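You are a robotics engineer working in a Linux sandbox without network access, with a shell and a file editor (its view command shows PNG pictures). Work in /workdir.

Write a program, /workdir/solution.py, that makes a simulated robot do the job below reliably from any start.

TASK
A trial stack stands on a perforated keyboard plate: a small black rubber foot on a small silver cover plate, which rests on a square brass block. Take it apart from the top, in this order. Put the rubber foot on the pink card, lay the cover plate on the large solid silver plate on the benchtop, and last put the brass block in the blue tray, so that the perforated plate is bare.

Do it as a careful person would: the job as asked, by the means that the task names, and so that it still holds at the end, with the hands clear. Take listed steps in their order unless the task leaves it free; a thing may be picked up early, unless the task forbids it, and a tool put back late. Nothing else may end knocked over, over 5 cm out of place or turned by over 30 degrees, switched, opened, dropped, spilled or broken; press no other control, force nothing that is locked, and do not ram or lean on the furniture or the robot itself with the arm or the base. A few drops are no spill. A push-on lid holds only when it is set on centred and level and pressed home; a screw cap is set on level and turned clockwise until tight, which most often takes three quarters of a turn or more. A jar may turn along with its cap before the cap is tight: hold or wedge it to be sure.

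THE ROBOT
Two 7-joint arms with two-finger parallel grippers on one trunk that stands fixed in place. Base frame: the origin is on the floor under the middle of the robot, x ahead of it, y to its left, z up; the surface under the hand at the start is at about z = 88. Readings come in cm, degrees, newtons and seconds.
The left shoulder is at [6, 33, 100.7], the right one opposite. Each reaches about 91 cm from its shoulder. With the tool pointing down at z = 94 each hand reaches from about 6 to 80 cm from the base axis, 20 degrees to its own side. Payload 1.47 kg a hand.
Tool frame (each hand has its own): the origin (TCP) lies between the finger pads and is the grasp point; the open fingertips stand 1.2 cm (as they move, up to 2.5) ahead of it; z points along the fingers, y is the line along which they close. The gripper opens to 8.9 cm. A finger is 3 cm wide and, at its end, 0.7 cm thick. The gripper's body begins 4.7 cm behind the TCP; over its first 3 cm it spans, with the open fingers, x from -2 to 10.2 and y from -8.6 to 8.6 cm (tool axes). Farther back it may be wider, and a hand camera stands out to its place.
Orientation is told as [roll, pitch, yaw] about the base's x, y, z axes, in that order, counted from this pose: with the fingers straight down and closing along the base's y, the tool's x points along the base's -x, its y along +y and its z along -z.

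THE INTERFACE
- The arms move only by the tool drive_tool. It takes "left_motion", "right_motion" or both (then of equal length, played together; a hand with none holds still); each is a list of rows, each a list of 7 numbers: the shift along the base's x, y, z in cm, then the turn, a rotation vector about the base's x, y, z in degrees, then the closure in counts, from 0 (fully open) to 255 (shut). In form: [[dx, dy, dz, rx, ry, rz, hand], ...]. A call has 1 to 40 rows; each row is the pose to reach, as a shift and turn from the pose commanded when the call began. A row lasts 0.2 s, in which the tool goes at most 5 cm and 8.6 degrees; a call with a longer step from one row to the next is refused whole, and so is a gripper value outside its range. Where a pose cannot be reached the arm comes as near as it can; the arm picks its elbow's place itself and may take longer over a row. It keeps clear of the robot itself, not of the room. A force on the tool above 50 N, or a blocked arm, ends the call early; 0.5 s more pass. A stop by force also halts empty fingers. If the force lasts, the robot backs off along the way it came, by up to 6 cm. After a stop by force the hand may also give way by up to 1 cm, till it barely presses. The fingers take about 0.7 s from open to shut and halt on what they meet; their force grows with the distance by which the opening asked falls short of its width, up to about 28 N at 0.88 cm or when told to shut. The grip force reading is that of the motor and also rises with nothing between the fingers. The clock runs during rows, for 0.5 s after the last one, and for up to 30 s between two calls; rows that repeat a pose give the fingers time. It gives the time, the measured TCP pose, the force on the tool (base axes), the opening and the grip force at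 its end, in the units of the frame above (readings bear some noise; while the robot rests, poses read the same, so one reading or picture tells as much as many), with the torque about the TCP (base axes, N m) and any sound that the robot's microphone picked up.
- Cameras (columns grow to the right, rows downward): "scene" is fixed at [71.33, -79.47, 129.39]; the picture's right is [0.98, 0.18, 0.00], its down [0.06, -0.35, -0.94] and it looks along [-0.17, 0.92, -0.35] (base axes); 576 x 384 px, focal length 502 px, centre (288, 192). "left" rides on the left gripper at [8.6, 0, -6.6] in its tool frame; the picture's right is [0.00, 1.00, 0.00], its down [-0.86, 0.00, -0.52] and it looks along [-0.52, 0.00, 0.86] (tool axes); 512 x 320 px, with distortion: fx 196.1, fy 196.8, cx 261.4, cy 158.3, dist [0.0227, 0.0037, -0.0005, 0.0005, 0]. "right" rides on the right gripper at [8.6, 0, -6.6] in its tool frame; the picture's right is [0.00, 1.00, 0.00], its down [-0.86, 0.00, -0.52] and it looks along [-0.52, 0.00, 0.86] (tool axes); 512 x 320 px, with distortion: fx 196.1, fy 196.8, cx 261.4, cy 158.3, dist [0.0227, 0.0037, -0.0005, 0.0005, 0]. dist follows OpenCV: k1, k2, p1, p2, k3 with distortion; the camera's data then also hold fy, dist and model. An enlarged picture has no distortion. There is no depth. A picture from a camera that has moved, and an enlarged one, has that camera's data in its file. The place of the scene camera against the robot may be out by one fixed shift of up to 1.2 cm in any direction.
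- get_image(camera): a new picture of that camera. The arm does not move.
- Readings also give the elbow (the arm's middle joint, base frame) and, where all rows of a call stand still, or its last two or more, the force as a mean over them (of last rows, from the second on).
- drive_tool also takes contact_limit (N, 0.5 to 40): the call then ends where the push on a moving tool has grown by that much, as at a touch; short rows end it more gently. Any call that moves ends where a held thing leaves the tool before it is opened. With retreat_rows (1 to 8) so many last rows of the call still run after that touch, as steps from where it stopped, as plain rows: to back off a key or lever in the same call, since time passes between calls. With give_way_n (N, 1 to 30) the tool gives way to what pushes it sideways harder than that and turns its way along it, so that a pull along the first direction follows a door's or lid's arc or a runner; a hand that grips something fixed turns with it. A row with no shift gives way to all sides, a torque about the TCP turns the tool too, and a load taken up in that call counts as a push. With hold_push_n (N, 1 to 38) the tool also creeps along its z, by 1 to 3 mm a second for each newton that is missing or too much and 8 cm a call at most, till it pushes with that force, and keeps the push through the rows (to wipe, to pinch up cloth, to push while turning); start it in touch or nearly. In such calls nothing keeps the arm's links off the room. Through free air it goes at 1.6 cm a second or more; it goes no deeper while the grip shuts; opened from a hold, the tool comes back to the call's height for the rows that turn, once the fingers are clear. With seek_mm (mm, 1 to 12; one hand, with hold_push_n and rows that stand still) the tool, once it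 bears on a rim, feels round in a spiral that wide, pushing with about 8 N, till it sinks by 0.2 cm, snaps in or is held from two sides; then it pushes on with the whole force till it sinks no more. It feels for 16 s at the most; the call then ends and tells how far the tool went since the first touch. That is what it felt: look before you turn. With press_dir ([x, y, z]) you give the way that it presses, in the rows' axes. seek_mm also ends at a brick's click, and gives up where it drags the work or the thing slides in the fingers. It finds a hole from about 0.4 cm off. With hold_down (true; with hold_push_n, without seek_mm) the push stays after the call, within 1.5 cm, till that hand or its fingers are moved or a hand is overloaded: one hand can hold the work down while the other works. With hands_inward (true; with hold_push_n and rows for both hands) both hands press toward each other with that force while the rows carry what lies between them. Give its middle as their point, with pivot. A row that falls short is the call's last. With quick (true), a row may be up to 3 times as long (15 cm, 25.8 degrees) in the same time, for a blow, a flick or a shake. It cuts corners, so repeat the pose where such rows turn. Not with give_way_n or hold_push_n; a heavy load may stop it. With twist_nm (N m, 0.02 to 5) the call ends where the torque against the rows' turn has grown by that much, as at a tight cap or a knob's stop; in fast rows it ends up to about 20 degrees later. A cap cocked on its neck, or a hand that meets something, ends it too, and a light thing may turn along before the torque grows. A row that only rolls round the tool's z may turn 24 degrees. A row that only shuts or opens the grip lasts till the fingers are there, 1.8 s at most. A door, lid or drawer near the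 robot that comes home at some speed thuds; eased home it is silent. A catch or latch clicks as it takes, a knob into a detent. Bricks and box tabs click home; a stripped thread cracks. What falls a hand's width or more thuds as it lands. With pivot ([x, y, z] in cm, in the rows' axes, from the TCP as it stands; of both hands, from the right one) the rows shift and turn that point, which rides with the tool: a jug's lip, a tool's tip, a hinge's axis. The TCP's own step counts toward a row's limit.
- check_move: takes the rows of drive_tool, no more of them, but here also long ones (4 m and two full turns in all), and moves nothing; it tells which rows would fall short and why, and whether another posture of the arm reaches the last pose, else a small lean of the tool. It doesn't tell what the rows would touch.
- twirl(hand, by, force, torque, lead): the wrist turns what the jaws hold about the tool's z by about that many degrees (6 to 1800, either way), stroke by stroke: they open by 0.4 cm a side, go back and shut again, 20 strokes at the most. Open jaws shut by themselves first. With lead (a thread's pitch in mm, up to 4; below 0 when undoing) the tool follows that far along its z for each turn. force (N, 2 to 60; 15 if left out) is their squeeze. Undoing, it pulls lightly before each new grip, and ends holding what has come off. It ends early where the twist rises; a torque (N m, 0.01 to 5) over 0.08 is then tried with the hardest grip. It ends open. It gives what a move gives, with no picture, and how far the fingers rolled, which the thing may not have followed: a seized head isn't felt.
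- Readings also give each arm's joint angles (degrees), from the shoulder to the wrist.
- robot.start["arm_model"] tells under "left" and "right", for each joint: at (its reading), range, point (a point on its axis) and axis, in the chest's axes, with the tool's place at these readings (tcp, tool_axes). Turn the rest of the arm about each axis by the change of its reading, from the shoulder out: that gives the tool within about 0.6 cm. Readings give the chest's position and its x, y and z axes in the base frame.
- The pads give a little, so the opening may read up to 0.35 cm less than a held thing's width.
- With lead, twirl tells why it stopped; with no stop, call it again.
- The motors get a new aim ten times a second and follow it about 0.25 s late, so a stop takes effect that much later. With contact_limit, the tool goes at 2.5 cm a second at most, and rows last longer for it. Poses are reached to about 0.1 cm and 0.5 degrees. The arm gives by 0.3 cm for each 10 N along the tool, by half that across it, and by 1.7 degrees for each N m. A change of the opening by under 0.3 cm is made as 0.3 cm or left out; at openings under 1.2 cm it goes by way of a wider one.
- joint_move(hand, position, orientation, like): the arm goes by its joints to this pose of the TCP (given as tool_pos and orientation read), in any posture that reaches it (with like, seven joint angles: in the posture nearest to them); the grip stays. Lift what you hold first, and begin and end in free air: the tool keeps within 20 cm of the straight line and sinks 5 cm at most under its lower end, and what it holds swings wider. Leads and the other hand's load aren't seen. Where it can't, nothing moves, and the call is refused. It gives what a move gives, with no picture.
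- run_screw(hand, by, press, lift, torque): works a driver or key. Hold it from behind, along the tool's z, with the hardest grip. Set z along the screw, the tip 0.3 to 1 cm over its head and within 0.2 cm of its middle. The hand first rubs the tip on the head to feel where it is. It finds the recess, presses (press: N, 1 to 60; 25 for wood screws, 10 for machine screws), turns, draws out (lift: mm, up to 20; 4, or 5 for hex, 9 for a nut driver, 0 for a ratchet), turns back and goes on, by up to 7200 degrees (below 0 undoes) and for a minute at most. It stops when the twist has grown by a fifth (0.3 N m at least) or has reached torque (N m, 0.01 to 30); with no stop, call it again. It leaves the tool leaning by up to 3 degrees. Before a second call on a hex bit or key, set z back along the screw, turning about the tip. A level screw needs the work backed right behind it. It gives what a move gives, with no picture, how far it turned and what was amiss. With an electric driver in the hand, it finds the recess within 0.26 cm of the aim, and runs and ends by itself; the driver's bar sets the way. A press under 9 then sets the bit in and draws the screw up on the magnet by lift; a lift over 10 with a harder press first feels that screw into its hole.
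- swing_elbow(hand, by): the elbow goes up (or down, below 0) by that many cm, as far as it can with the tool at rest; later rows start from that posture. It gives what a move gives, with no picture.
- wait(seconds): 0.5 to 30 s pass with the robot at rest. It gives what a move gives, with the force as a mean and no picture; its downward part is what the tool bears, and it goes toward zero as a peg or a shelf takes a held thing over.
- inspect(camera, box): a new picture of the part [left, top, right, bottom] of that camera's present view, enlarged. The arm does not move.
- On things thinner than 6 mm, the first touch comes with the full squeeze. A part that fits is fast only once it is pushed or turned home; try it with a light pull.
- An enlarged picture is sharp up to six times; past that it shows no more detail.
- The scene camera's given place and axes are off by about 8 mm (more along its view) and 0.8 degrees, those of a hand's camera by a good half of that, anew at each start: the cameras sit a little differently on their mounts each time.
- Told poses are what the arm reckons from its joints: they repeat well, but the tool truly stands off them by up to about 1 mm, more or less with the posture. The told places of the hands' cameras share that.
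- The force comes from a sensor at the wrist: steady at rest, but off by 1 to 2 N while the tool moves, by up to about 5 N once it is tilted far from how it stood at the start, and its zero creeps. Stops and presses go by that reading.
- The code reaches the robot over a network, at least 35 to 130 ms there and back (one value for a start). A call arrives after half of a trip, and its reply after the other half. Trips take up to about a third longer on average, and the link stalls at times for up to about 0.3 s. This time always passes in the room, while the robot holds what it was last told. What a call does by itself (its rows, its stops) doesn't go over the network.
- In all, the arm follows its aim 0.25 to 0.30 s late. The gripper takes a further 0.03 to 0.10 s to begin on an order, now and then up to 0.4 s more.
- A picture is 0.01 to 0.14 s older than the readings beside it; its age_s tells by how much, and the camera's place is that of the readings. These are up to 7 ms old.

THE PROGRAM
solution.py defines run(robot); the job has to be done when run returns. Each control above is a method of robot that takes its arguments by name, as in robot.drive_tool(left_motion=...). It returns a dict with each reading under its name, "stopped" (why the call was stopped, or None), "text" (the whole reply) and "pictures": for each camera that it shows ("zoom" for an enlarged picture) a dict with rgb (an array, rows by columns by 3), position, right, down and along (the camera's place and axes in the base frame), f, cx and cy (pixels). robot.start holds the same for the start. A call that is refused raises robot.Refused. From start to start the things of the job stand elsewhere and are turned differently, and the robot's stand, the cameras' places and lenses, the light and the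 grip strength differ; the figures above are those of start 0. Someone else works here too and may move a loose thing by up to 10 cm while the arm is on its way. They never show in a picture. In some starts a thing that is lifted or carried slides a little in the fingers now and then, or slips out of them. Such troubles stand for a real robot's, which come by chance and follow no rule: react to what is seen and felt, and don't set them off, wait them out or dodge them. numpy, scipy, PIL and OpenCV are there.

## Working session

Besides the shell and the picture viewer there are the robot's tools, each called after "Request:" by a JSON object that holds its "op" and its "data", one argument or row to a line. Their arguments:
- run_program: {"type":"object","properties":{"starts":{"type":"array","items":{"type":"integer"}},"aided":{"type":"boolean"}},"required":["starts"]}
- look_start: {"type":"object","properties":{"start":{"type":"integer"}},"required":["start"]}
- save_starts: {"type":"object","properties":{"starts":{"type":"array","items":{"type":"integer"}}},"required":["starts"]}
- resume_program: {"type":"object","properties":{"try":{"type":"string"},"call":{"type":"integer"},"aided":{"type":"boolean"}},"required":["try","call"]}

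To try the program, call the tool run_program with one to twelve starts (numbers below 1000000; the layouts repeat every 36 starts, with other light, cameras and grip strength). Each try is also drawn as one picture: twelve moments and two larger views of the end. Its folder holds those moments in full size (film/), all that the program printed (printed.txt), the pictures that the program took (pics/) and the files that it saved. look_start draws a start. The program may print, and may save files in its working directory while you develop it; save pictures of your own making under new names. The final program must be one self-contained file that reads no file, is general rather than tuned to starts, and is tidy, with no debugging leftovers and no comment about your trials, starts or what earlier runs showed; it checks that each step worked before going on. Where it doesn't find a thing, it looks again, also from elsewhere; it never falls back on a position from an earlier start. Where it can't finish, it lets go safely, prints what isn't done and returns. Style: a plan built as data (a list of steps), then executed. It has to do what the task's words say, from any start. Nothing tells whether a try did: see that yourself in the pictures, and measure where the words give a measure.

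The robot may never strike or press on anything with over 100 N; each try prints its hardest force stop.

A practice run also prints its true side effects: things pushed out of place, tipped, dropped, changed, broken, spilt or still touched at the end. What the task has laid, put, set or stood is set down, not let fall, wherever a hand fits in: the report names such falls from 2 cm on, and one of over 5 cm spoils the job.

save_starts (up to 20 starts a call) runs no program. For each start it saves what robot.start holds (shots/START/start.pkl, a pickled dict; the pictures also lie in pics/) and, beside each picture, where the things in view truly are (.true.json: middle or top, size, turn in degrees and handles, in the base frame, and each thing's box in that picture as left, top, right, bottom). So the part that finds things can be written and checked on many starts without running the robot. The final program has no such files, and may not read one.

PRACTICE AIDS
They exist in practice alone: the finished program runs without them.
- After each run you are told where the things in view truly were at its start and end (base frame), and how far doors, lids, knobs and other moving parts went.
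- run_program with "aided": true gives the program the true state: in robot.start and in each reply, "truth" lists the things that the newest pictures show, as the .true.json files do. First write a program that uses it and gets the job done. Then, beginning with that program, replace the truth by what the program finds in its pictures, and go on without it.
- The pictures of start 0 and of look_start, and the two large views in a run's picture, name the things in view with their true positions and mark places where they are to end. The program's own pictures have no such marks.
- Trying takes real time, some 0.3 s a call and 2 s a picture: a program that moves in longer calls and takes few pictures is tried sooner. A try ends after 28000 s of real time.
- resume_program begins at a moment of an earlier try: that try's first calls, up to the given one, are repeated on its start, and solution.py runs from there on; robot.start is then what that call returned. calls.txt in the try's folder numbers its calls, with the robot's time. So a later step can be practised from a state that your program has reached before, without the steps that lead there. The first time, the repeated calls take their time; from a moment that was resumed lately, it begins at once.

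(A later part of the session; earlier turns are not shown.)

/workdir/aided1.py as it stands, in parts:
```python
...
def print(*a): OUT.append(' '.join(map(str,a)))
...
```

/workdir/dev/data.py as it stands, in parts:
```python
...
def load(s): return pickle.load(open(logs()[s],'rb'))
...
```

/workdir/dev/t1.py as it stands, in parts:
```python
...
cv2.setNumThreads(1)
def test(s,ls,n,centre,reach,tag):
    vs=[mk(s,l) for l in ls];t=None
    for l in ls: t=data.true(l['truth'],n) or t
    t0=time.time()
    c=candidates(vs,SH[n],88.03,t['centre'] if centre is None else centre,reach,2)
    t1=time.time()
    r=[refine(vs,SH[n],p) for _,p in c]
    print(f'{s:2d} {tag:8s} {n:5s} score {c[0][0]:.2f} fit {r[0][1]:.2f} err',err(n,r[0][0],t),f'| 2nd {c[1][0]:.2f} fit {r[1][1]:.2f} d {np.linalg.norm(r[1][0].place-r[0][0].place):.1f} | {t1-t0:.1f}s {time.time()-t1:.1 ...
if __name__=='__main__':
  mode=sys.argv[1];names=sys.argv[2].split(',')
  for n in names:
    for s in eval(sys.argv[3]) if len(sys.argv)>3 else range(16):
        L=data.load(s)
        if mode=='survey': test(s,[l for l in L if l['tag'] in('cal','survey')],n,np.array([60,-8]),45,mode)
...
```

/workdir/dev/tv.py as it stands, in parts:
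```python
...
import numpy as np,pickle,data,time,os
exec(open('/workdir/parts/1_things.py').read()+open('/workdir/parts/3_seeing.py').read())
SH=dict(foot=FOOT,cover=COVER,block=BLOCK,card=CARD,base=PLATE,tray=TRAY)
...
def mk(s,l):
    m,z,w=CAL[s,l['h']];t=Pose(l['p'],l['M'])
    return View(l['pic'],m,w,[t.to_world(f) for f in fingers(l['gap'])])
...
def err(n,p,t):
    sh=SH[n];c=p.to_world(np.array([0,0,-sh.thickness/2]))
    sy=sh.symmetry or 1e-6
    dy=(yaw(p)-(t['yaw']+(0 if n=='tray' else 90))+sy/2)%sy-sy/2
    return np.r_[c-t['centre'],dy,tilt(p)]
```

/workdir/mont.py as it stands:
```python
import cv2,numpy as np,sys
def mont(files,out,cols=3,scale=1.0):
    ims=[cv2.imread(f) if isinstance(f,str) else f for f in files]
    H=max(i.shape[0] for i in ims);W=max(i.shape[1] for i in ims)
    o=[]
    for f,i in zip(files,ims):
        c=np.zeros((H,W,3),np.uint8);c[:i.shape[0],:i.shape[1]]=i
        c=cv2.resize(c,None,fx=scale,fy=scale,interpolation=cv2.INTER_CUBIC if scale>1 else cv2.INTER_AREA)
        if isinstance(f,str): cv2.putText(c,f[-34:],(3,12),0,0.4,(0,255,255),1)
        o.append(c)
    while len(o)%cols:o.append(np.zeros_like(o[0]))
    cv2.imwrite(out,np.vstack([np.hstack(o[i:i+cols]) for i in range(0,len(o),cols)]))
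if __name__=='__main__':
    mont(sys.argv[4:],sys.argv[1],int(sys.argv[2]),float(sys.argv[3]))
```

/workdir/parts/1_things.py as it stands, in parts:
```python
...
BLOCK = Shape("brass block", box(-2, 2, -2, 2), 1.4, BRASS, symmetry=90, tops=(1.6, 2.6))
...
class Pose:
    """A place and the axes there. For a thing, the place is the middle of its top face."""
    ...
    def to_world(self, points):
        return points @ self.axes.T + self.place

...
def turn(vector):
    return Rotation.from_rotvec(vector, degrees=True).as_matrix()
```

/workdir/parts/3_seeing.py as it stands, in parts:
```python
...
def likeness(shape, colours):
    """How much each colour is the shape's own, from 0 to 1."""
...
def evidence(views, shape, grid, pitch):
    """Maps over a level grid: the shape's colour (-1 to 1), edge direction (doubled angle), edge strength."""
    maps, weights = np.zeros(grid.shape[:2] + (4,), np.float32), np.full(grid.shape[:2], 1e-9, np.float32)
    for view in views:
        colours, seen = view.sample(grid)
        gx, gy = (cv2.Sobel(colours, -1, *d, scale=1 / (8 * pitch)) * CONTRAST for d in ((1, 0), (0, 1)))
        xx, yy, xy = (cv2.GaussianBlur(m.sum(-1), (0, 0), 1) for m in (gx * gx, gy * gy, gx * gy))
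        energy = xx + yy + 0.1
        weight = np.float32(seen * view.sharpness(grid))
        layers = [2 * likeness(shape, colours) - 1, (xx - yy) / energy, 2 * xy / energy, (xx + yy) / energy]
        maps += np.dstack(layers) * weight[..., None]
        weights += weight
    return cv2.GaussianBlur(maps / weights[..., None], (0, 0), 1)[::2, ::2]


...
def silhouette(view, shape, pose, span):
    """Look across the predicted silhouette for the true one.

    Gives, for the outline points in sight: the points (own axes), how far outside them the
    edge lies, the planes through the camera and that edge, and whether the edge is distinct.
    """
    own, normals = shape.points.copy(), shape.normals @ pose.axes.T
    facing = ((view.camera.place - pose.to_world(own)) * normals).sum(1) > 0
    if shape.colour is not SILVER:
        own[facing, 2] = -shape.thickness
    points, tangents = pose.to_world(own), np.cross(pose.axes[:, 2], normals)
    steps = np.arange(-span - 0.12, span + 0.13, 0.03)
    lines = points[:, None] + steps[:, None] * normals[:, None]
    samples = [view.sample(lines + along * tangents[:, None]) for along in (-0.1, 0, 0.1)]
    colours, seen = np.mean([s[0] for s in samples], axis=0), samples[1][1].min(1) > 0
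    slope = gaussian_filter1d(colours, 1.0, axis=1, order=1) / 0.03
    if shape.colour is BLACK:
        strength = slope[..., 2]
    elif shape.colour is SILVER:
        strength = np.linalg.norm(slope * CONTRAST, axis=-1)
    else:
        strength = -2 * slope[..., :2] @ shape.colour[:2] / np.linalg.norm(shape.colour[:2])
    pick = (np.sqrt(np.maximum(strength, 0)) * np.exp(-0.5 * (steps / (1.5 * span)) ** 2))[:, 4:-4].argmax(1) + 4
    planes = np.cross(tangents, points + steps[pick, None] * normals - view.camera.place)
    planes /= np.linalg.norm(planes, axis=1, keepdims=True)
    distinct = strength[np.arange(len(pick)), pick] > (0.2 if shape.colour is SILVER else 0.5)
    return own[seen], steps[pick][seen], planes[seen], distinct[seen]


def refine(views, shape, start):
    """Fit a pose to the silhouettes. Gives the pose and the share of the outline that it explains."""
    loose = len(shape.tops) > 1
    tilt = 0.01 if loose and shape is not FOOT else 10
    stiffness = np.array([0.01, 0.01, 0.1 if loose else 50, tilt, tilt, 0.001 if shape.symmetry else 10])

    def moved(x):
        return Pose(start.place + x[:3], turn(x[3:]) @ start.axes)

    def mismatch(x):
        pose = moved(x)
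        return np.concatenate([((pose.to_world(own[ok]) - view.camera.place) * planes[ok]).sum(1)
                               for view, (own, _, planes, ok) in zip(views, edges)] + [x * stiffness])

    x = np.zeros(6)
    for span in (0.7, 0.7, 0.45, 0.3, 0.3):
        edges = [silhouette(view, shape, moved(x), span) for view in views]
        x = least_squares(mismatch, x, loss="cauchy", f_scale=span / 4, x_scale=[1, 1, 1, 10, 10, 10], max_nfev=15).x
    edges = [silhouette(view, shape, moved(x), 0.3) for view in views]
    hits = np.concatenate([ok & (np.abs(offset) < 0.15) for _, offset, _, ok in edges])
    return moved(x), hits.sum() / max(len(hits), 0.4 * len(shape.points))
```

```bash
cd /workdir && python3 - <<'E'
s=open('parts/3_seeing.py').read()
a=s.index('def refine(');b=len(s)
s=s[:a]+'''def refine(views, shape, start):
    """Fit a pose to the silhouettes. Gives the pose and the share of the outline that it explains."""
    loose = len(shape.tops) > 1
    free = np.array([1, 1, loose, loose and shape is not FOOT, loose and shape is not FOOT, shape is not FOOT])
    stiffness = np.array([0.01, 0.01, 0.1, 0.01, 0.01, 0.001])

    def moved(x):
        return Pose(start.place + (x * free)[:3], turn((x * free)[3:]) @ start.axes)

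    def mismatch(x):
        pose = moved(x)
        return np.concatenate([((pose.to_world(own[ok]) - view.camera.place) * planes[ok]).sum(1)
                               for view, (own, _, planes, ok) in zip(views, edges)] + [x * stiffness])

    x = np.zeros(6)
    for span in (0.7, 0.7, 0.45, 0.3, 0.3):
        edges = [silhouette(view, shape, moved(x), span) for view in views]
        x = least_squares(mismatch, x, loss="cauchy", f_scale=span / 4, x_scale=[1, 1, 1, 10, 10, 10], max_nfev=15).x
    edges = [silhouette(view, shape, moved(x), 0.3) for view in views]
    hits = np.concatenate([ok & (np.abs(offset) < 0.15) for _, offset, _, ok in edges])
    return moved(x), hits.sum() / max(len(hits), 0.4 * len(shape.points))


'''
s=s.replace("> (0.2 if shape.colour is SILVER else 0.5)","> (0.5 if shape.colour in (BLACK, BRASS) else 0.2)")
open('parts/3_seeing.py','w').write(s)
E
(python3 dev/t1.py look foot,cover,block > /tmp/a.txt 2>&1 &  python3 dev/t1.py done foot,cover,block > /tmp/b.txt 2>&1; wait); cat /tmp/a.txt /tmp/b.txt | cut -c1-125
```

```text
 0 look     foot  score 0.79 fit 0.98 err [-0.   -0.05 -0.43  0.    0.  ] | 2nd 0.44 fit 0.50 d 22.1 | 0.1s 0.1s
 1 look     foot  score 0.79 fit 0.96 err [-0.09 -0.12 -0.35  0.    0.  ] | 2nd 0.48 fit 0.77 d 12.4 | 0.1s 0.0s
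 2 look     foot  score 0.78 fit 0.90 err [-0.01 -0.12 -0.37  0.    0.  ] | 2nd 0.52 fit 0.52 d 21.4 | 0.1s 0.0s
 3 look     foot  score 0.79 fit 0.98 err [-0.01 -0.07 -0.43  0.    0.  ] | 2nd 0.40 fit 0.79 d 12.3 | 0.1s 0.0s
 4 look     foot  score 0.76 fit 0.98 err [ 0.02 -0.07 -0.33  0.    0.  ] | 2nd 0.44 fit 0.74 d 12.4 | 0.1s 0.0s
 5 look     foot  score 0.75 fit 0.98 err [ 0.13 -0.09 -0.35  0.    0.  ] | 2nd 0.44 fit 0.50 d 7.1 | 0.1s 0.0s
 6 look     foot  score 0.79 fit 0.98 err [-0.06 -0.05 -0.21  0.    0.  ] | 2nd 0.44 fit 0.73 d 12.4 | 0.1s 0.0s
 7 look     foot  score 0.77 fit 0.98 err [-0.06 -0.17 -0.28  0.    0.  ] | 2nd 0.50 fit 0.50 d 21.8 | 0.1s 0.0s
 8 look     foot  score 0.80 fit 0.98 err [-0.   -0.11 -0.32  0.    0.  ] | 2nd 0.47 fit 0.73 d 12.3 | 0.1s 0.0s
 9 look     foot  score 0.78 fit 0.88 err [-0.09 -0.04 -0.48  0.    0.  ] | 2nd 0.47 fit 0.54 d 22.2 | 0.1s 0.0s
10 look     foot  score 0.79 fit 0.98 err [-0.   -0.07 -0.32  0.    0.  ] | 2nd 0.39 fit 0.69 d 4.9 | 0.1s 0.0s
11 look     foot  score 0.80 fit 1.00 err [-0.08 -0.1  -0.47  0.    0.  ] | 2nd 0.44 fit 0.77 d 12.3 | 0.1s 0.0s
12 look     foot  score 0.76 fit 0.98 err [ 0.07 -0.01 -0.34  0.    0.  ] | 2nd 0.43 fit 0.74 d 12.4 | 0.1s 0.0s
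13 look     foot  score 0.80 fit 1.00 err [ 0.01 -0.17 -0.31  0.    0.  ] | 2nd 0.44 fit 0.73 d 12.3 | 0.1s 0.0s
14 look     foot  score 0.79 fit 0.96 err [-0.08 -0.11 -0.33  0.    0.  ] | 2nd 0.41 fit 0.42 d 12.0 | 0.1s 0.0s
15 look     foot  score 0.78 fit 0.98 err [-0.02 -0.06 -0.34  0.    0.  ] | 2nd 0.40 fit 0.64 d 12.3 | 0.1s 0.0s
 0 look     cover score 0.68 fit 0.97 err [-0.03 -0.1  -0.01 -0.1   1.01] | 2nd 0.23 fit 0.36 d 13.4 | 0.9s 0.1s
 1 look     cover score 0.66 fit 0.98 err [-0.05  0.14  0.08  0.15  0.65] | 2nd 0.24 fit 0.48 d 13.8 | 0.9s 0.1s
 2 look     cover score 0.63 fit 1.00 err [-0.12 -0.22  0.06 -0.23  0.52] | 2nd 0.14 fit 0.66 d 13.3 | 0.9s 0.1s
 3 look     cover score 0.65 fit 0.96 err [-0.07  0.13  0.15  0.22  0.91] | 2nd 0.26 fit 0.36 d 13.9 | 0.8s 0.1s
 4 look     cover score 0.58 fit 0.97 err [-0.09 -0.11 -0.09 -0.07  0.73] | 2nd 0.17 fit 0.63 d 13.6 | 0.8s 0.1s
 5 look     cover score 0.57 fit 0.98 err [ 0.07 -0.08  0.01 -0.08  1.01] | 2nd 0.14 fit 0.66 d 13.8 | 0.8s 0.1s
 6 look     cover score 0.69 fit 0.98 err [ 0.05 -0.01  0.08 -0.06  0.75] | 2nd 0.24 fit 0.38 d 13.5 | 0.9s 0.1s
 7 look     cover score 0.63 fit 0.97 err [-0.01 -0.17  0.07 -0.08  0.88] | 2nd 0.19 fit 0.60 d 13.6 | 0.9s 0.1s
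 8 look     cover score 0.66 fit 0.98 err [-0.11  0.04  0.32  0.05  0.98] | 2nd 0.22 fit 0.50 d 14.1 | 0.9s 0.1s
 9 look     cover score 0.67 fit 0.98 err [-0.03 -0.19  0.05 -0.06  1.07] | 2nd 0.23 fit 0.43 d 13.6 | 0.9s 0.1s
10 look     cover score 0.65 fit 0.98 err [ 0.01 -0.16  0.06 -0.16  0.52] | 2nd 0.24 fit 0.41 d 13.4 | 0.9s 0.1s
11 look     cover score 0.64 fit 0.97 err [0.17 0.03 0.09 0.16 0.85] | 2nd 0.24 fit 0.43 d 13.8 | 0.9s 0.1s
12 look     cover score 0.63 fit 0.98 err [-0.03 -0.12 -0.01  0.06  0.81] | 2nd 0.15 fit 0.63 d 14.0 | 0.8s 0.1s
13 look     cover score 0.65 fit 0.98 err [-0.02 -0.15  0.05 -0.13  0.79] | 2nd 0.18 fit 0.58 d 14.0 | 0.9s 0.1s
14 look     cover score 0.70 fit 0.98 err [ 0.04 -0.14  0.12 -0.    1.17] | 2nd 0.22 fit 0.46 d 14.0 | 0.8s 0.1s
15 look     cover score 0.62 fit 0.98 err [-0.11 -0.07  0.03  0.05  0.71] | 2nd 0.17 fit 0.62 d 13.9 | 0.8s 0.1s
 0 look     block score 0.82 fit 0.94 err [ 0.02  0.09  0.28 -0.63  4.02] | 2nd 0.35 fit 0.48 d 1.8 | 0.0s 0.1s
 1 look     block score 0.85 fit 0.98 err [-0.03  0.21  0.31 -0.28  3.53] | 2nd 0.35 fit 0.66 d 0.7 | 0.0s 0.1s
 2 look     block score 0.84 fit 0.98 err [ 0.01  0.01  0.24 -0.49  6.46] | 2nd 0.33 fit 0.49 d 1.8 | 0.0s 0.1s
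 3 look     block score 0.85 fit 0.99 err [-0.06  0.23  0.41 -0.15  3.61] | 2nd 0.35 fit 0.31 d 4.4 | 0.0s 0.1s
 4 look     block score 0.83 fit 0.99 err [0.   0.07 0.36 0.82 8.83] | 2nd 0.34 fit 0.64 d 1.5 | 0.0s 0.1s
 5 look     block score 0.84 fit 0.95 err [ 0.03 -0.06  0.5  -0.14  9.37] | 2nd 0.31 fit 0.32 d 2.5 | 0.0s 0.1s
 6 look     block score 0.84 fit 0.99 err [-0.08 -0.01  0.48  0.01  8.42] | 2nd 0.34 fit 0.39 d 1.9 | 0.0s 0.1s
 7 look     block score 0.87 fit 1.00 err [-0.   -0.08  0.5   0.59 19.07] | 2nd 0.36 fit 0.69 d 1.9 | 0.0s 0.1s
 8 look     block score 0.86 fit 1.00 err [-0.08  0.01  0.54  0.29  3.64] | 2nd 0.33 fit 0.83 d 0.4 | 0.0s 0.1s
 9 look     block score 0.84 fit 0.99 err [-0.02 -0.08  0.43  0.34  5.97] | 2nd 0.33 fit 0.26 d 2.1 | 0.0s 0.1s
10 look     block score 0.84 fit 0.93 err [ 0.    0.05  0.33 -0.5   5.18] | 2nd 0.33 fit 0.56 d 1.3 | 0.0s 0.1s
11 look     block score 0.83 fit 0.95 err [-0.09  0.    0.32 -0.1   4.3 ] | 2nd 0.35 fit 0.27 d 2.9 | 0.0s 0.1s
12 look     block score 0.85 fit 0.97 err [-0.05 -0.05  0.44  0.4   6.76] | 2nd 0.32 fit 0.36 d 2.1 | 0.0s 0.1s
13 look     block score 0.84 fit 0.98 err [ 0.03 -0.03  0.33 -0.39  6.61] | 2nd 0.31 fit 0.58 d 1.3 | 0.0s 0.1s
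14 look     block score 0.84 fit 0.97 err [ 0.06 -0.16  0.39 -0.42  6.98] | 2nd 0.35 fit 0.31 d 3.8 | 0.0s 0.1s
15 look     block score 0.83 fit 0.95 err [-0.02  0.11  0.39 -0.35  3.97] | 2nd 0.35 fit 0.41 d 2.5 | 0.0s 0.1s
 0 done     foot  score 0.91 fit 1.00 err [ 0.44 -0.1  -2.45 -0.    0.  ] | 2nd 0.18 fit 0.42 d 7.3 | 0.1s 0.0s
 1 done     foot  score 0.93 fit 1.00 err [ 0.15 -0.16 -1.24 -0.    0.  ] | 2nd 0.20 fit 0.71 d 11.7 | 0.1s 0.0s
 2 done     foot  score 0.92 fit 1.00 err [ 0.42 -0.13 -2.38 -0.    0.  ] | 2nd 0.20 fit 0.42 d 8.3 | 0.1s 0.0s
 3 done     foot  score 0.93 fit 1.00 err [ 0.34 -0.15 -1.77  0.    0.  ] | 2nd 0.20 fit 0.54 d 9.5 | 0.1s 0.0s
 4 done     foot  score 0.90 fit 1.00 err [ 0.25 -0.01 -1.52  0.    0.  ] | 2nd 0.23 fit 0.62 d 8.5 | 0.1s 0.0s
 5 done     foot  score 0.93 fit 1.00 err [ 0.4   0.14 -1.68  0.    0.  ] | 2nd 0.27 fit 0.50 d 10.2 | 0.1s 0.0s
 6 done     foot  score 0.93 fit 1.00 err [ 0.16 -0.01 -1.37  0.    0.  ] | 2nd 0.19 fit 0.46 d 6.6 | 0.1s 0.0s
 7 done     foot  score 0.93 fit 1.00 err [ 0.29 -0.19 -1.54  0.    0.  ] | 2nd 0.39 fit 0.50 d 19.4 | 0.1s 0.0s
 8 done     foot  score 0.93 fit 1.00 err [ 0.37 -0.17 -1.96 -0.    0.  ] | 2nd 0.20 fit 0.54 d 10.5 | 0.1s 0.0s
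 9 done     foot  score 0.92 fit 1.00 err [ 0.4  -0.04 -2.62 -0.    0.  ] | 2nd 0.26 fit 0.67 d 10.6 | 0.1s 0.0s
10 done     foot  score 0.93 fit 1.00 err [ 0.19 -0.04 -1.22  0.    0.  ] | 2nd 0.28 fit 0.54 d 11.5 | 0.1s 0.0s
11 done     foot  score 0.91 fit 1.00 err [ 0.26 -0.02 -1.93  0.    0.  ] | 2nd 0.31 fit 0.58 d 20.0 | 0.1s 0.0s
12 done     foot  score 0.92 fit 1.00 err [ 0.31 -0.02 -1.54 -0.    0.  ] | 2nd 0.19 fit 0.38 d 5.4 | 0.1s 0.0s
13 done     foot  score 0.93 fit 1.00 err [ 0.3  -0.11 -1.4  -0.    0.  ] | 2nd 0.41 fit 0.62 d 9.9 | 0.1s 0.0s
14 done     foot  score 0.92 fit 1.00 err [ 0.26 -0.16 -2.14  0.    0.  ] | 2nd 0.19 fit 0.54 d 10.4 | 0.1s 0.0s
15 done     foot  score 0.92 fit 1.00 err [ 0.27 -0.04 -1.59  0.    0.  ] | 2nd 0.51 fit 0.71 d 10.1 | 0.1s 0.0s
 0 done     cover score 0.44 fit 0.88 err [ 0.03 -0.09  0.12  0.17  2.29] | 2nd 0.31 fit 0.56 d 4.3 | 0.7s 0.1s
 1 done     cover score 0.39 fit 0.86 err [0.05 0.16 0.09 0.63 2.79] | 2nd 0.29 fit 0.54 d 4.2 | 0.7s 0.1s
 2 done     cover score 0.33 fit 0.87 err [-0.21 -0.13  0.14  0.01  2.53] | 2nd 0.24 fit 0.67 d 6.0 | 0.7s 0.1s
 3 done     cover score 0.36 fit 0.80 err [-0.02  0.1   0.24  1.45  2.89] | 2nd 0.29 fit 0.44 d 7.5 | 0.7s 0.1s
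 4 done     cover score 0.40 fit 0.90 err [-0.04 -0.04 -0.11  0.51  1.18] | 2nd 0.23 fit 0.66 d 5.6 | 0.7s 0.1s
 5 done     cover score 0.39 fit 0.93 err [ 0.05 -0.06 -0.    0.5   1.63] | 2nd 0.27 fit 0.66 d 5.0 | 0.7s 0.1s
 6 done     cover score 0.41 fit 0.87 err [ 0.1  -0.08  0.06  0.25  2.59] | 2nd 0.29 fit 0.53 d 4.0 | 0.7s 0.1s
 7 done     cover score 0.46 fit 0.86 err [ 0.07 -0.11 -0.08  0.09  1.34] | 2nd 0.24 fit 0.51 d 11.4 | 0.7s 0.1s
 8 done     cover score 0.44 fit 0.89 err [0.03 0.01 0.22 0.87 1.76] | 2nd 0.32 fit 0.63 d 4.1 | 0.7s 0.1s
 9 done     cover score 0.47 fit 0.91 err [ 0.05 -0.17 -0.03  0.68  1.53] | 2nd 0.31 fit 0.66 d 4.2 | 0.7s 0.1s
10 done     cover score 0.40 fit 0.83 err [-0.02 -0.18  0.07  0.09  3.09] | 2nd 0.29 fit 0.58 d 4.9 | 0.6s 0.1s
11 done     cover score 0.45 fit 0.88 err [ 0.2   0.05 -0.05  0.17  1.64] | 2nd 0.30 fit 0.63 d 5.1 | 0.7s 0.1s
12 done     cover score 0.38 fit 0.92 err [ 0.08 -0.1   0.03  0.74  1.86] | 2nd 0.24 fit 0.54 d 6.5 | 0.7s 0.1s
13 done     cover score 0.41 fit 0.87 err [-0.04 -0.18  0.09  0.65  2.15] | 2nd 0.27 fit 0.69 d 4.9 | 0.7s 0.1s
14 done     cover score 0.41 fit 0.86 err [ 0.12 -0.12  0.19  0.59  1.72] | 2nd 0.30 fit 0.61 d 4.1 | 0.7s 0.1s
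15 done     cover score 0.41 fit 0.89 err [-0.07 -0.06 -0.06  0.7   1.65] | 2nd 0.26 fit 0.70 d 4.1 | 0.7s 0.1s
 0 done     block score 0.83 fit 1.00 err [-0.06  0.08  0.51  0.6   3.95] | 2nd 0.34 fit 0.36 d 3.5 | 0.0s 0.1s
 1 done     block score 0.81 fit 1.00 err [0.01 0.09 0.39 0.19 4.53] | 2nd 0.29 fit 1.00 d 0.4 | 0.0s 0.0s
 2 done     block score 0.86 fit 1.00 err [-0.06 -0.08  0.51  0.48  1.57] | 2nd 0.34 fit 0.30 d 2.0 | 0.0s 0.0s
 3 done     block score 0.80 fit 1.00 err [ 0.03 -0.06  0.55  0.1   2.83] | 2nd 0.28 fit 0.52 d 2.7 | 0.0s 0.0s
 4 done     block score 0.88 fit 1.00 err [-0.05 -0.02  0.37  0.52  3.37] | 2nd 0.37 fit 0.36 d 1.9 | 0.0s 0.0s
 5 done     block score 0.81 fit 1.00 err [-0.02 -0.01  0.62 -0.39  7.86] | 2nd 0.26 fit 0.17 d 18.7 | 0.0s 0.1s
 6 done     block score 0.84 fit 1.00 err [-0.16 -0.04  0.65 -0.2   4.42] | 2nd 0.35 fit 0.43 d 2.9 | 0.0s 0.0s
 7 done     block score 0.87 fit 1.00 err [-0.08 -0.19  0.38  0.05  2.09] | 2nd 0.40 fit 0.39 d 1.4 | 0.0s 0.0s
 8 done     block score 0.84 fit 1.00 err [-0.07  0.08  0.56  0.43  4.9 ] | 2nd 0.29 fit 1.00 d 0.4 | 0.0s 0.0s
 9 done     block score 0.86 fit 1.00 err [-0.07 -0.13  0.53  0.02  4.59] | 2nd 0.35 fit 0.30 d 2.0 | 0.0s 0.0s
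10 done     block score 0.90 fit 1.00 err [-0.05 -0.01  0.29  0.36  5.38] | 2nd 0.40 fit 0.32 d 1.9 | 0.0s 0.0s
11 done     block score 0.90 fit 1.00 err [-0.13  0.03  0.47  0.61  4.6 ] | 2nd 0.42 fit 0.45 d 8.5 | 0.0s 0.0s
13 done     block score 0.89 fit 1.00 err [-0.01 -0.08  0.46 -0.31  4.4 ] | 2nd 0.36 fit 0.55 d 8.9 | 0.0s 0.0s
14 done     block score 0.84 fit 1.00 err [-0.06 -0.12  0.58 -0.71  6.09] | 2nd 0.36 fit 0.20 d 5.8 | 0.0s 0.1s
15 done     block score 0.92 fit 1.00 err [-0.1  -0.01  0.34  0.39  4.36] | 2nd 0.41 fit 0.32 d 6.0 | 0.0s 0.0s
```

```bash
cd /workdir && python3 - <<'E'
s=open('parts/3_seeing.py').read()
a=s.index('def refine(');b=len(s)
s=s[:a]+'''def refine(views, shape, start):
    """Fit a pose to the silhouettes. Gives the pose and the share of the outline that it explains.

    The unknowns are a shift, a turn, and a margin by which blur and shade swell the silhouette.
    """
    free = np.array([1, 1, len(shape.tops) > 1, shape is COVER, shape is COVER, shape is not FOOT, 1])
    stiffness = np.array([0.01, 0.01, 0.1, 0.01, 0.01, 0.001, 0.5])

    def moved(x):
        return Pose(start.place + (x * free)[:3], turn((x * free)[3:6]) @ start.axes)

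    def mismatch(x):
        pose = moved(x)
        return np.concatenate([((pose.to_world(own[ok]) - view.camera.place) * planes[ok]).sum(1) + x[6]
                               for view, (own, _, planes, ok) in zip(views, edges)] + [x * stiffness])

    x = np.zeros(7)
    for span in (0.7, 0.7, 0.45, 0.3, 0.3):
        edges = [silhouette(view, shape, moved(x), span) for view in views]
        x = least_squares(mismatch, x, loss="cauchy", f_scale=span / 4, x_scale="jac", max_nfev=15).x
    edges = [silhouette(view, shape, moved(x), 0.3) for view in views]
    hits = np.concatenate([ok & (np.abs(offset - x[6]) < 0.15) for _, offset, _, ok in edges])
    return moved(x), hits.sum() / max(len(hits), 0.4 * len(shape.points))


'''
s=s.replace("planes = np.cross(tangents, points + steps[pick, None] * normals - view.camera.place)","planes = np.cross(points + steps[pick, None] * normals - view.camera.place, tangents)")
s=s.replace("energy = xx + yy + 0.1","energy = xx + yy + 0.03")
open('parts/3_seeing.py','w').write(s)
s=open('dev/t1.py').read()
s=s.replace("    print(f'{s:2d} {tag","    RES.append(np.r_[c[0][0],r[0][1],err(n,r[0][0],t),max([0]+[a[0]+b[1] for a,b in zip(c[1:],r[1:]) if np.linalg.norm(b[0].place-r[0][0].place)>1.5])])\n    if os.environ.get('V'):print(f'{s:2d} {tag").replace("def test","RES=[]\ndef test").replace("reach,2)","reach,3)")
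s=s.replace("  for n in names:\n","  for n in names:\n    RES.clear()\n")
s+="    R=np.array(RES);print(mode,n,'score,fit,x,y,z,yaw,tilt,false\\n  min',R.min(0),'\\n  avg',R.mean(0),'\\n  max',R.max(0),'minq',(R[:,0]+R[:,1]).min().round(2))\n"
open('dev/t1.py','w').write(s)
E
( (python3 dev/t1.py look foot,cover,block; python3 dev/t1.py hover foot,cover,block) > /tmp/a.txt 2>&1 &  (python3 dev/t1.py done foot,cover,block;python3 dev/t1.py goal card,base,tray) > /tmp/b.txt 2>&1; wait); cat /tmp/a.txt /tmp/b.txt | cut -c1-125
```

```text
look foot score,fit,x,y,z,yaw,tilt,false
  min [ 0.76  0.92 -0.09 -0.17 -0.4   0.    0.    0.97] 
  avg [ 0.79  0.96 -0.01 -0.09 -0.27  0.    0.    1.14] 
  max [ 0.81  0.98  0.13 -0.01 -0.19  0.    0.    1.37] minq 1.71
look cover score,fit,x,y,z,yaw,tilt,false
  min [ 0.53  0.96 -0.12 -0.22 -0.09 -0.18  0.15  0.63] 
  avg [ 0.61  0.98 -0.02 -0.08  0.06  0.01  0.71  0.73] 
  max [0.66 1.   0.17 0.14 0.32 0.26 1.   0.86] minq 1.5
look block score,fit,x,y,z,yaw,tilt,false
  min [ 0.83  0.93 -0.07 -0.15  0.04 -0.89  0.    0.  ] 
  avg [ 0.85  0.97  0.    0.03  0.23 -0.2   0.    0.48] 
  max [0.87 1.   0.08 0.22 0.47 0.5  0.   1.09] minq 1.77
hover foot score,fit,x,y,z,yaw,tilt,false
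  min [ 0.78  0.96 -1.14 -0.31 -1.79  0.    0.    0.52] 
  avg [ 0.82  1.   -0.95  0.05 -1.7   0.    0.    1.22] 
  max [ 0.86  1.   -0.58  0.21 -1.63  0.    0.    1.7 ] minq 1.74
hover cover score,fit,x,y,z,yaw,tilt,false
  min [ 0.47  0.79 -0.17 -0.17 -0.11 -0.09  0.37  0.  ] 
  avg [ 0.55  0.86 -0.01 -0.07  0.02  0.45  1.28  0.7 ] 
  max [0.65 0.97 0.13 0.09 0.32 0.81 2.59 1.04] minq 1.32
hover block score,fit,x,y,z,yaw,tilt,false
  min [ 0.21  0.07  0.04 -0.39 -0.36 -1.07  0.    0.32] 
  avg [ 0.56  0.68  2.68 -0.04  0.53  0.13  0.    0.67] 
  max [0.83 1.   8.06 0.63 4.3  1.06 0.   1.07] minq 0.29
done foot score,fit,x,y,z,yaw,tilt,false
  min [ 0.91  1.   -0.12 -0.11  0.05 -0.    0.    0.23] 
  avg [ 0.93  1.   -0.05 -0.    0.07  0.    0.    0.56] 
  max [0.94 1.   0.02 0.09 0.08 0.   0.   1.05] minq 1.91
done cover score,fit,x,y,z,yaw,tilt,false
  min [ 0.36  0.8  -0.22 -0.16 -0.06 -0.32  0.05  0.81] 
  avg [ 0.45  0.86 -0.   -0.04  0.11  0.2   1.01  0.91] 
  max [0.54 0.93 0.18 0.2  0.33 1.05 2.15 0.97] minq 1.19
done block score,fit,x,y,z,yaw,tilt,false
  min [ 0.81  1.   -0.06 -0.14 -0.02 -0.56  0.    0.35] 
  avg [ 0.87  1.    0.04 -0.04  0.04  0.21  0.    0.64] 
  max [0.93 1.   0.14 0.11 0.1  0.93 0.   0.84] minq 1.81
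goal card score,fit,x,y,z,yaw,tilt,false
  min [ 0.6   0.95 -0.14 -0.07  0.03 -0.34  0.    0.  ] 
  avg [ 0.64  0.98 -0.05 -0.01  0.03 -0.03  0.    0.89] 
  max [0.67 1.   0.08 0.07 0.03 0.24 0.   1.17] minq 1.6
goal base score,fit,x,y,z,yaw,tilt,false
  min [ 0.34  0.89 -0.27 -0.21  0.08  0.18  0.    0.88] 
  avg [ 0.45  0.96 -0.02 -0.02  0.08  0.9   0.    1.21] 
  max [0.52 0.99 0.17 0.22 0.08 1.2  0.   1.33] minq 1.23
goal tray score,fit,x,y,z,yaw,tilt,false
  min [ 0.51  0.89 -0.18 -0.13  0.03 -0.36  0.    0.  ] 
  avg [ 0.55  0.94  0.04 -0.01  0.03  0.17  0.    0.61] 
  max [0.68 0.97 0.2  0.18 0.03 0.6  0.   1.17] minq 1.42
```

```bash
cd /workdir && V=1 python3 dev/t1.py hover block | cut -c1-110 | head -16; python3 - <<'E'
exec(open('/workdir/dev/tv.py').read())
import mont
ims=[]
for s in range(16):
    l=[l for l in data.load(s) if l['tag']=='hover_block'][0];v=mk(s,l)
    im=l['pic']['rgb'][...,::-1].copy();lk=np.uint8(likeness(BLOCK,v.colours)*255)
    ims.append(np.hstack([im[90:230,170:350],np.dstack([lk]*3)[90:230,170:350]]))
mont.mont(ims,'v/a.png',4,1)
E
```

```text
 0 hover    block score 0.59 fit 0.14 err [ 7.68  0.63 -0.36  0.33  0.  ] | 2nd 0.44 fit 0.16 d 5.2 | 0.0s 0.1
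 1 hover    block score 0.82 fit 0.93 err [ 0.19  0.17  0.62 -0.27  0.  ] | 2nd 0.36 fit 0.16 d 4.9 | 0.0s 0.1
 2 hover    block score 0.72 fit 0.16 err [ 7.01 -0.23 -0.05  0.26  0.  ] | 2nd 0.43 fit 0.20 d 1.7 | 0.0s 0.1
 3 hover    block score 0.21 fit 0.20 err [ 7.67 -0.33  0.28  0.64  0.  ] | 2nd 0.21 fit 0.11 d 7.0 | 0.0s 0.1
 4 hover    block score 0.58 fit 0.48 err [ 6.5  -0.39  0.19  0.93  0.  ] | 2nd 0.45 fit 0.21 d 1.6 | 0.0s 0.1
 5 hover    block score 0.81 fit 1.00 err [ 0.36 -0.06  0.41  0.3   0.  ] | 2nd 0.39 fit 0.00 d 5.9 | 0.0s 0.1
 6 hover    block score 0.50 fit 0.93 err [ 0.26 -0.    0.49 -1.01  0.  ] | 2nd 0.41 fit 0.00 d 1.8 | 0.0s 0.1
 7 hover    block score 0.64 fit 0.82 err [ 0.13 -0.09  0.49  0.07  0.  ] | 2nd 0.47 fit 0.27 d 7.1 | 0.0s 0.1
 8 hover    block score 0.83 fit 1.00 err [ 0.04  0.04  0.46 -0.07  0.  ] | 2nd 0.38 fit 0.00 d 14.8 | 0.0s 0.
 9 hover    block score 0.22 fit 0.07 err [ 3.85 -0.11 -0.07 -0.13  0.  ] | 2nd 0.19 fit 0.26 d 7.6 | 0.0s 0.0
10 hover    block score 0.46 fit 0.80 err [0.27 0.   0.38 0.6  0.  ] | 2nd 0.39 fit 0.10 d 8.1 | 0.0s 0.1s
11 hover    block score 0.53 fit 0.75 err [ 0.13 -0.02  0.32  0.45  0.  ] | 2nd 0.44 fit 0.42 d 9.5 | 0.0s 0.1
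12 hover    block score 0.81 fit 0.98 err [ 0.22 -0.03  0.29  0.4   0.  ] | 2nd 0.43 fit 0.00 d 6.4 | 0.0s 0.1
13 hover    block score 0.50 fit 0.86 err [ 0.3  -0.04  0.43 -0.45  0.  ] | 2nd 0.44 fit 0.35 d 9.2 | 0.0s 0.1
14 hover    block score 0.27 fit 0.79 err [ 8.06 -0.19  4.3   1.06  0.  ] | 2nd 0.25 fit 0.18 d 4.2 | 0.0s 0.1
15 hover    block score 0.48 fit 0.93 err [ 0.14  0.08  0.27 -1.07  0.  ] | 2nd 0.39 fit 0.00 d 14.3 | 0.0s 0.
```

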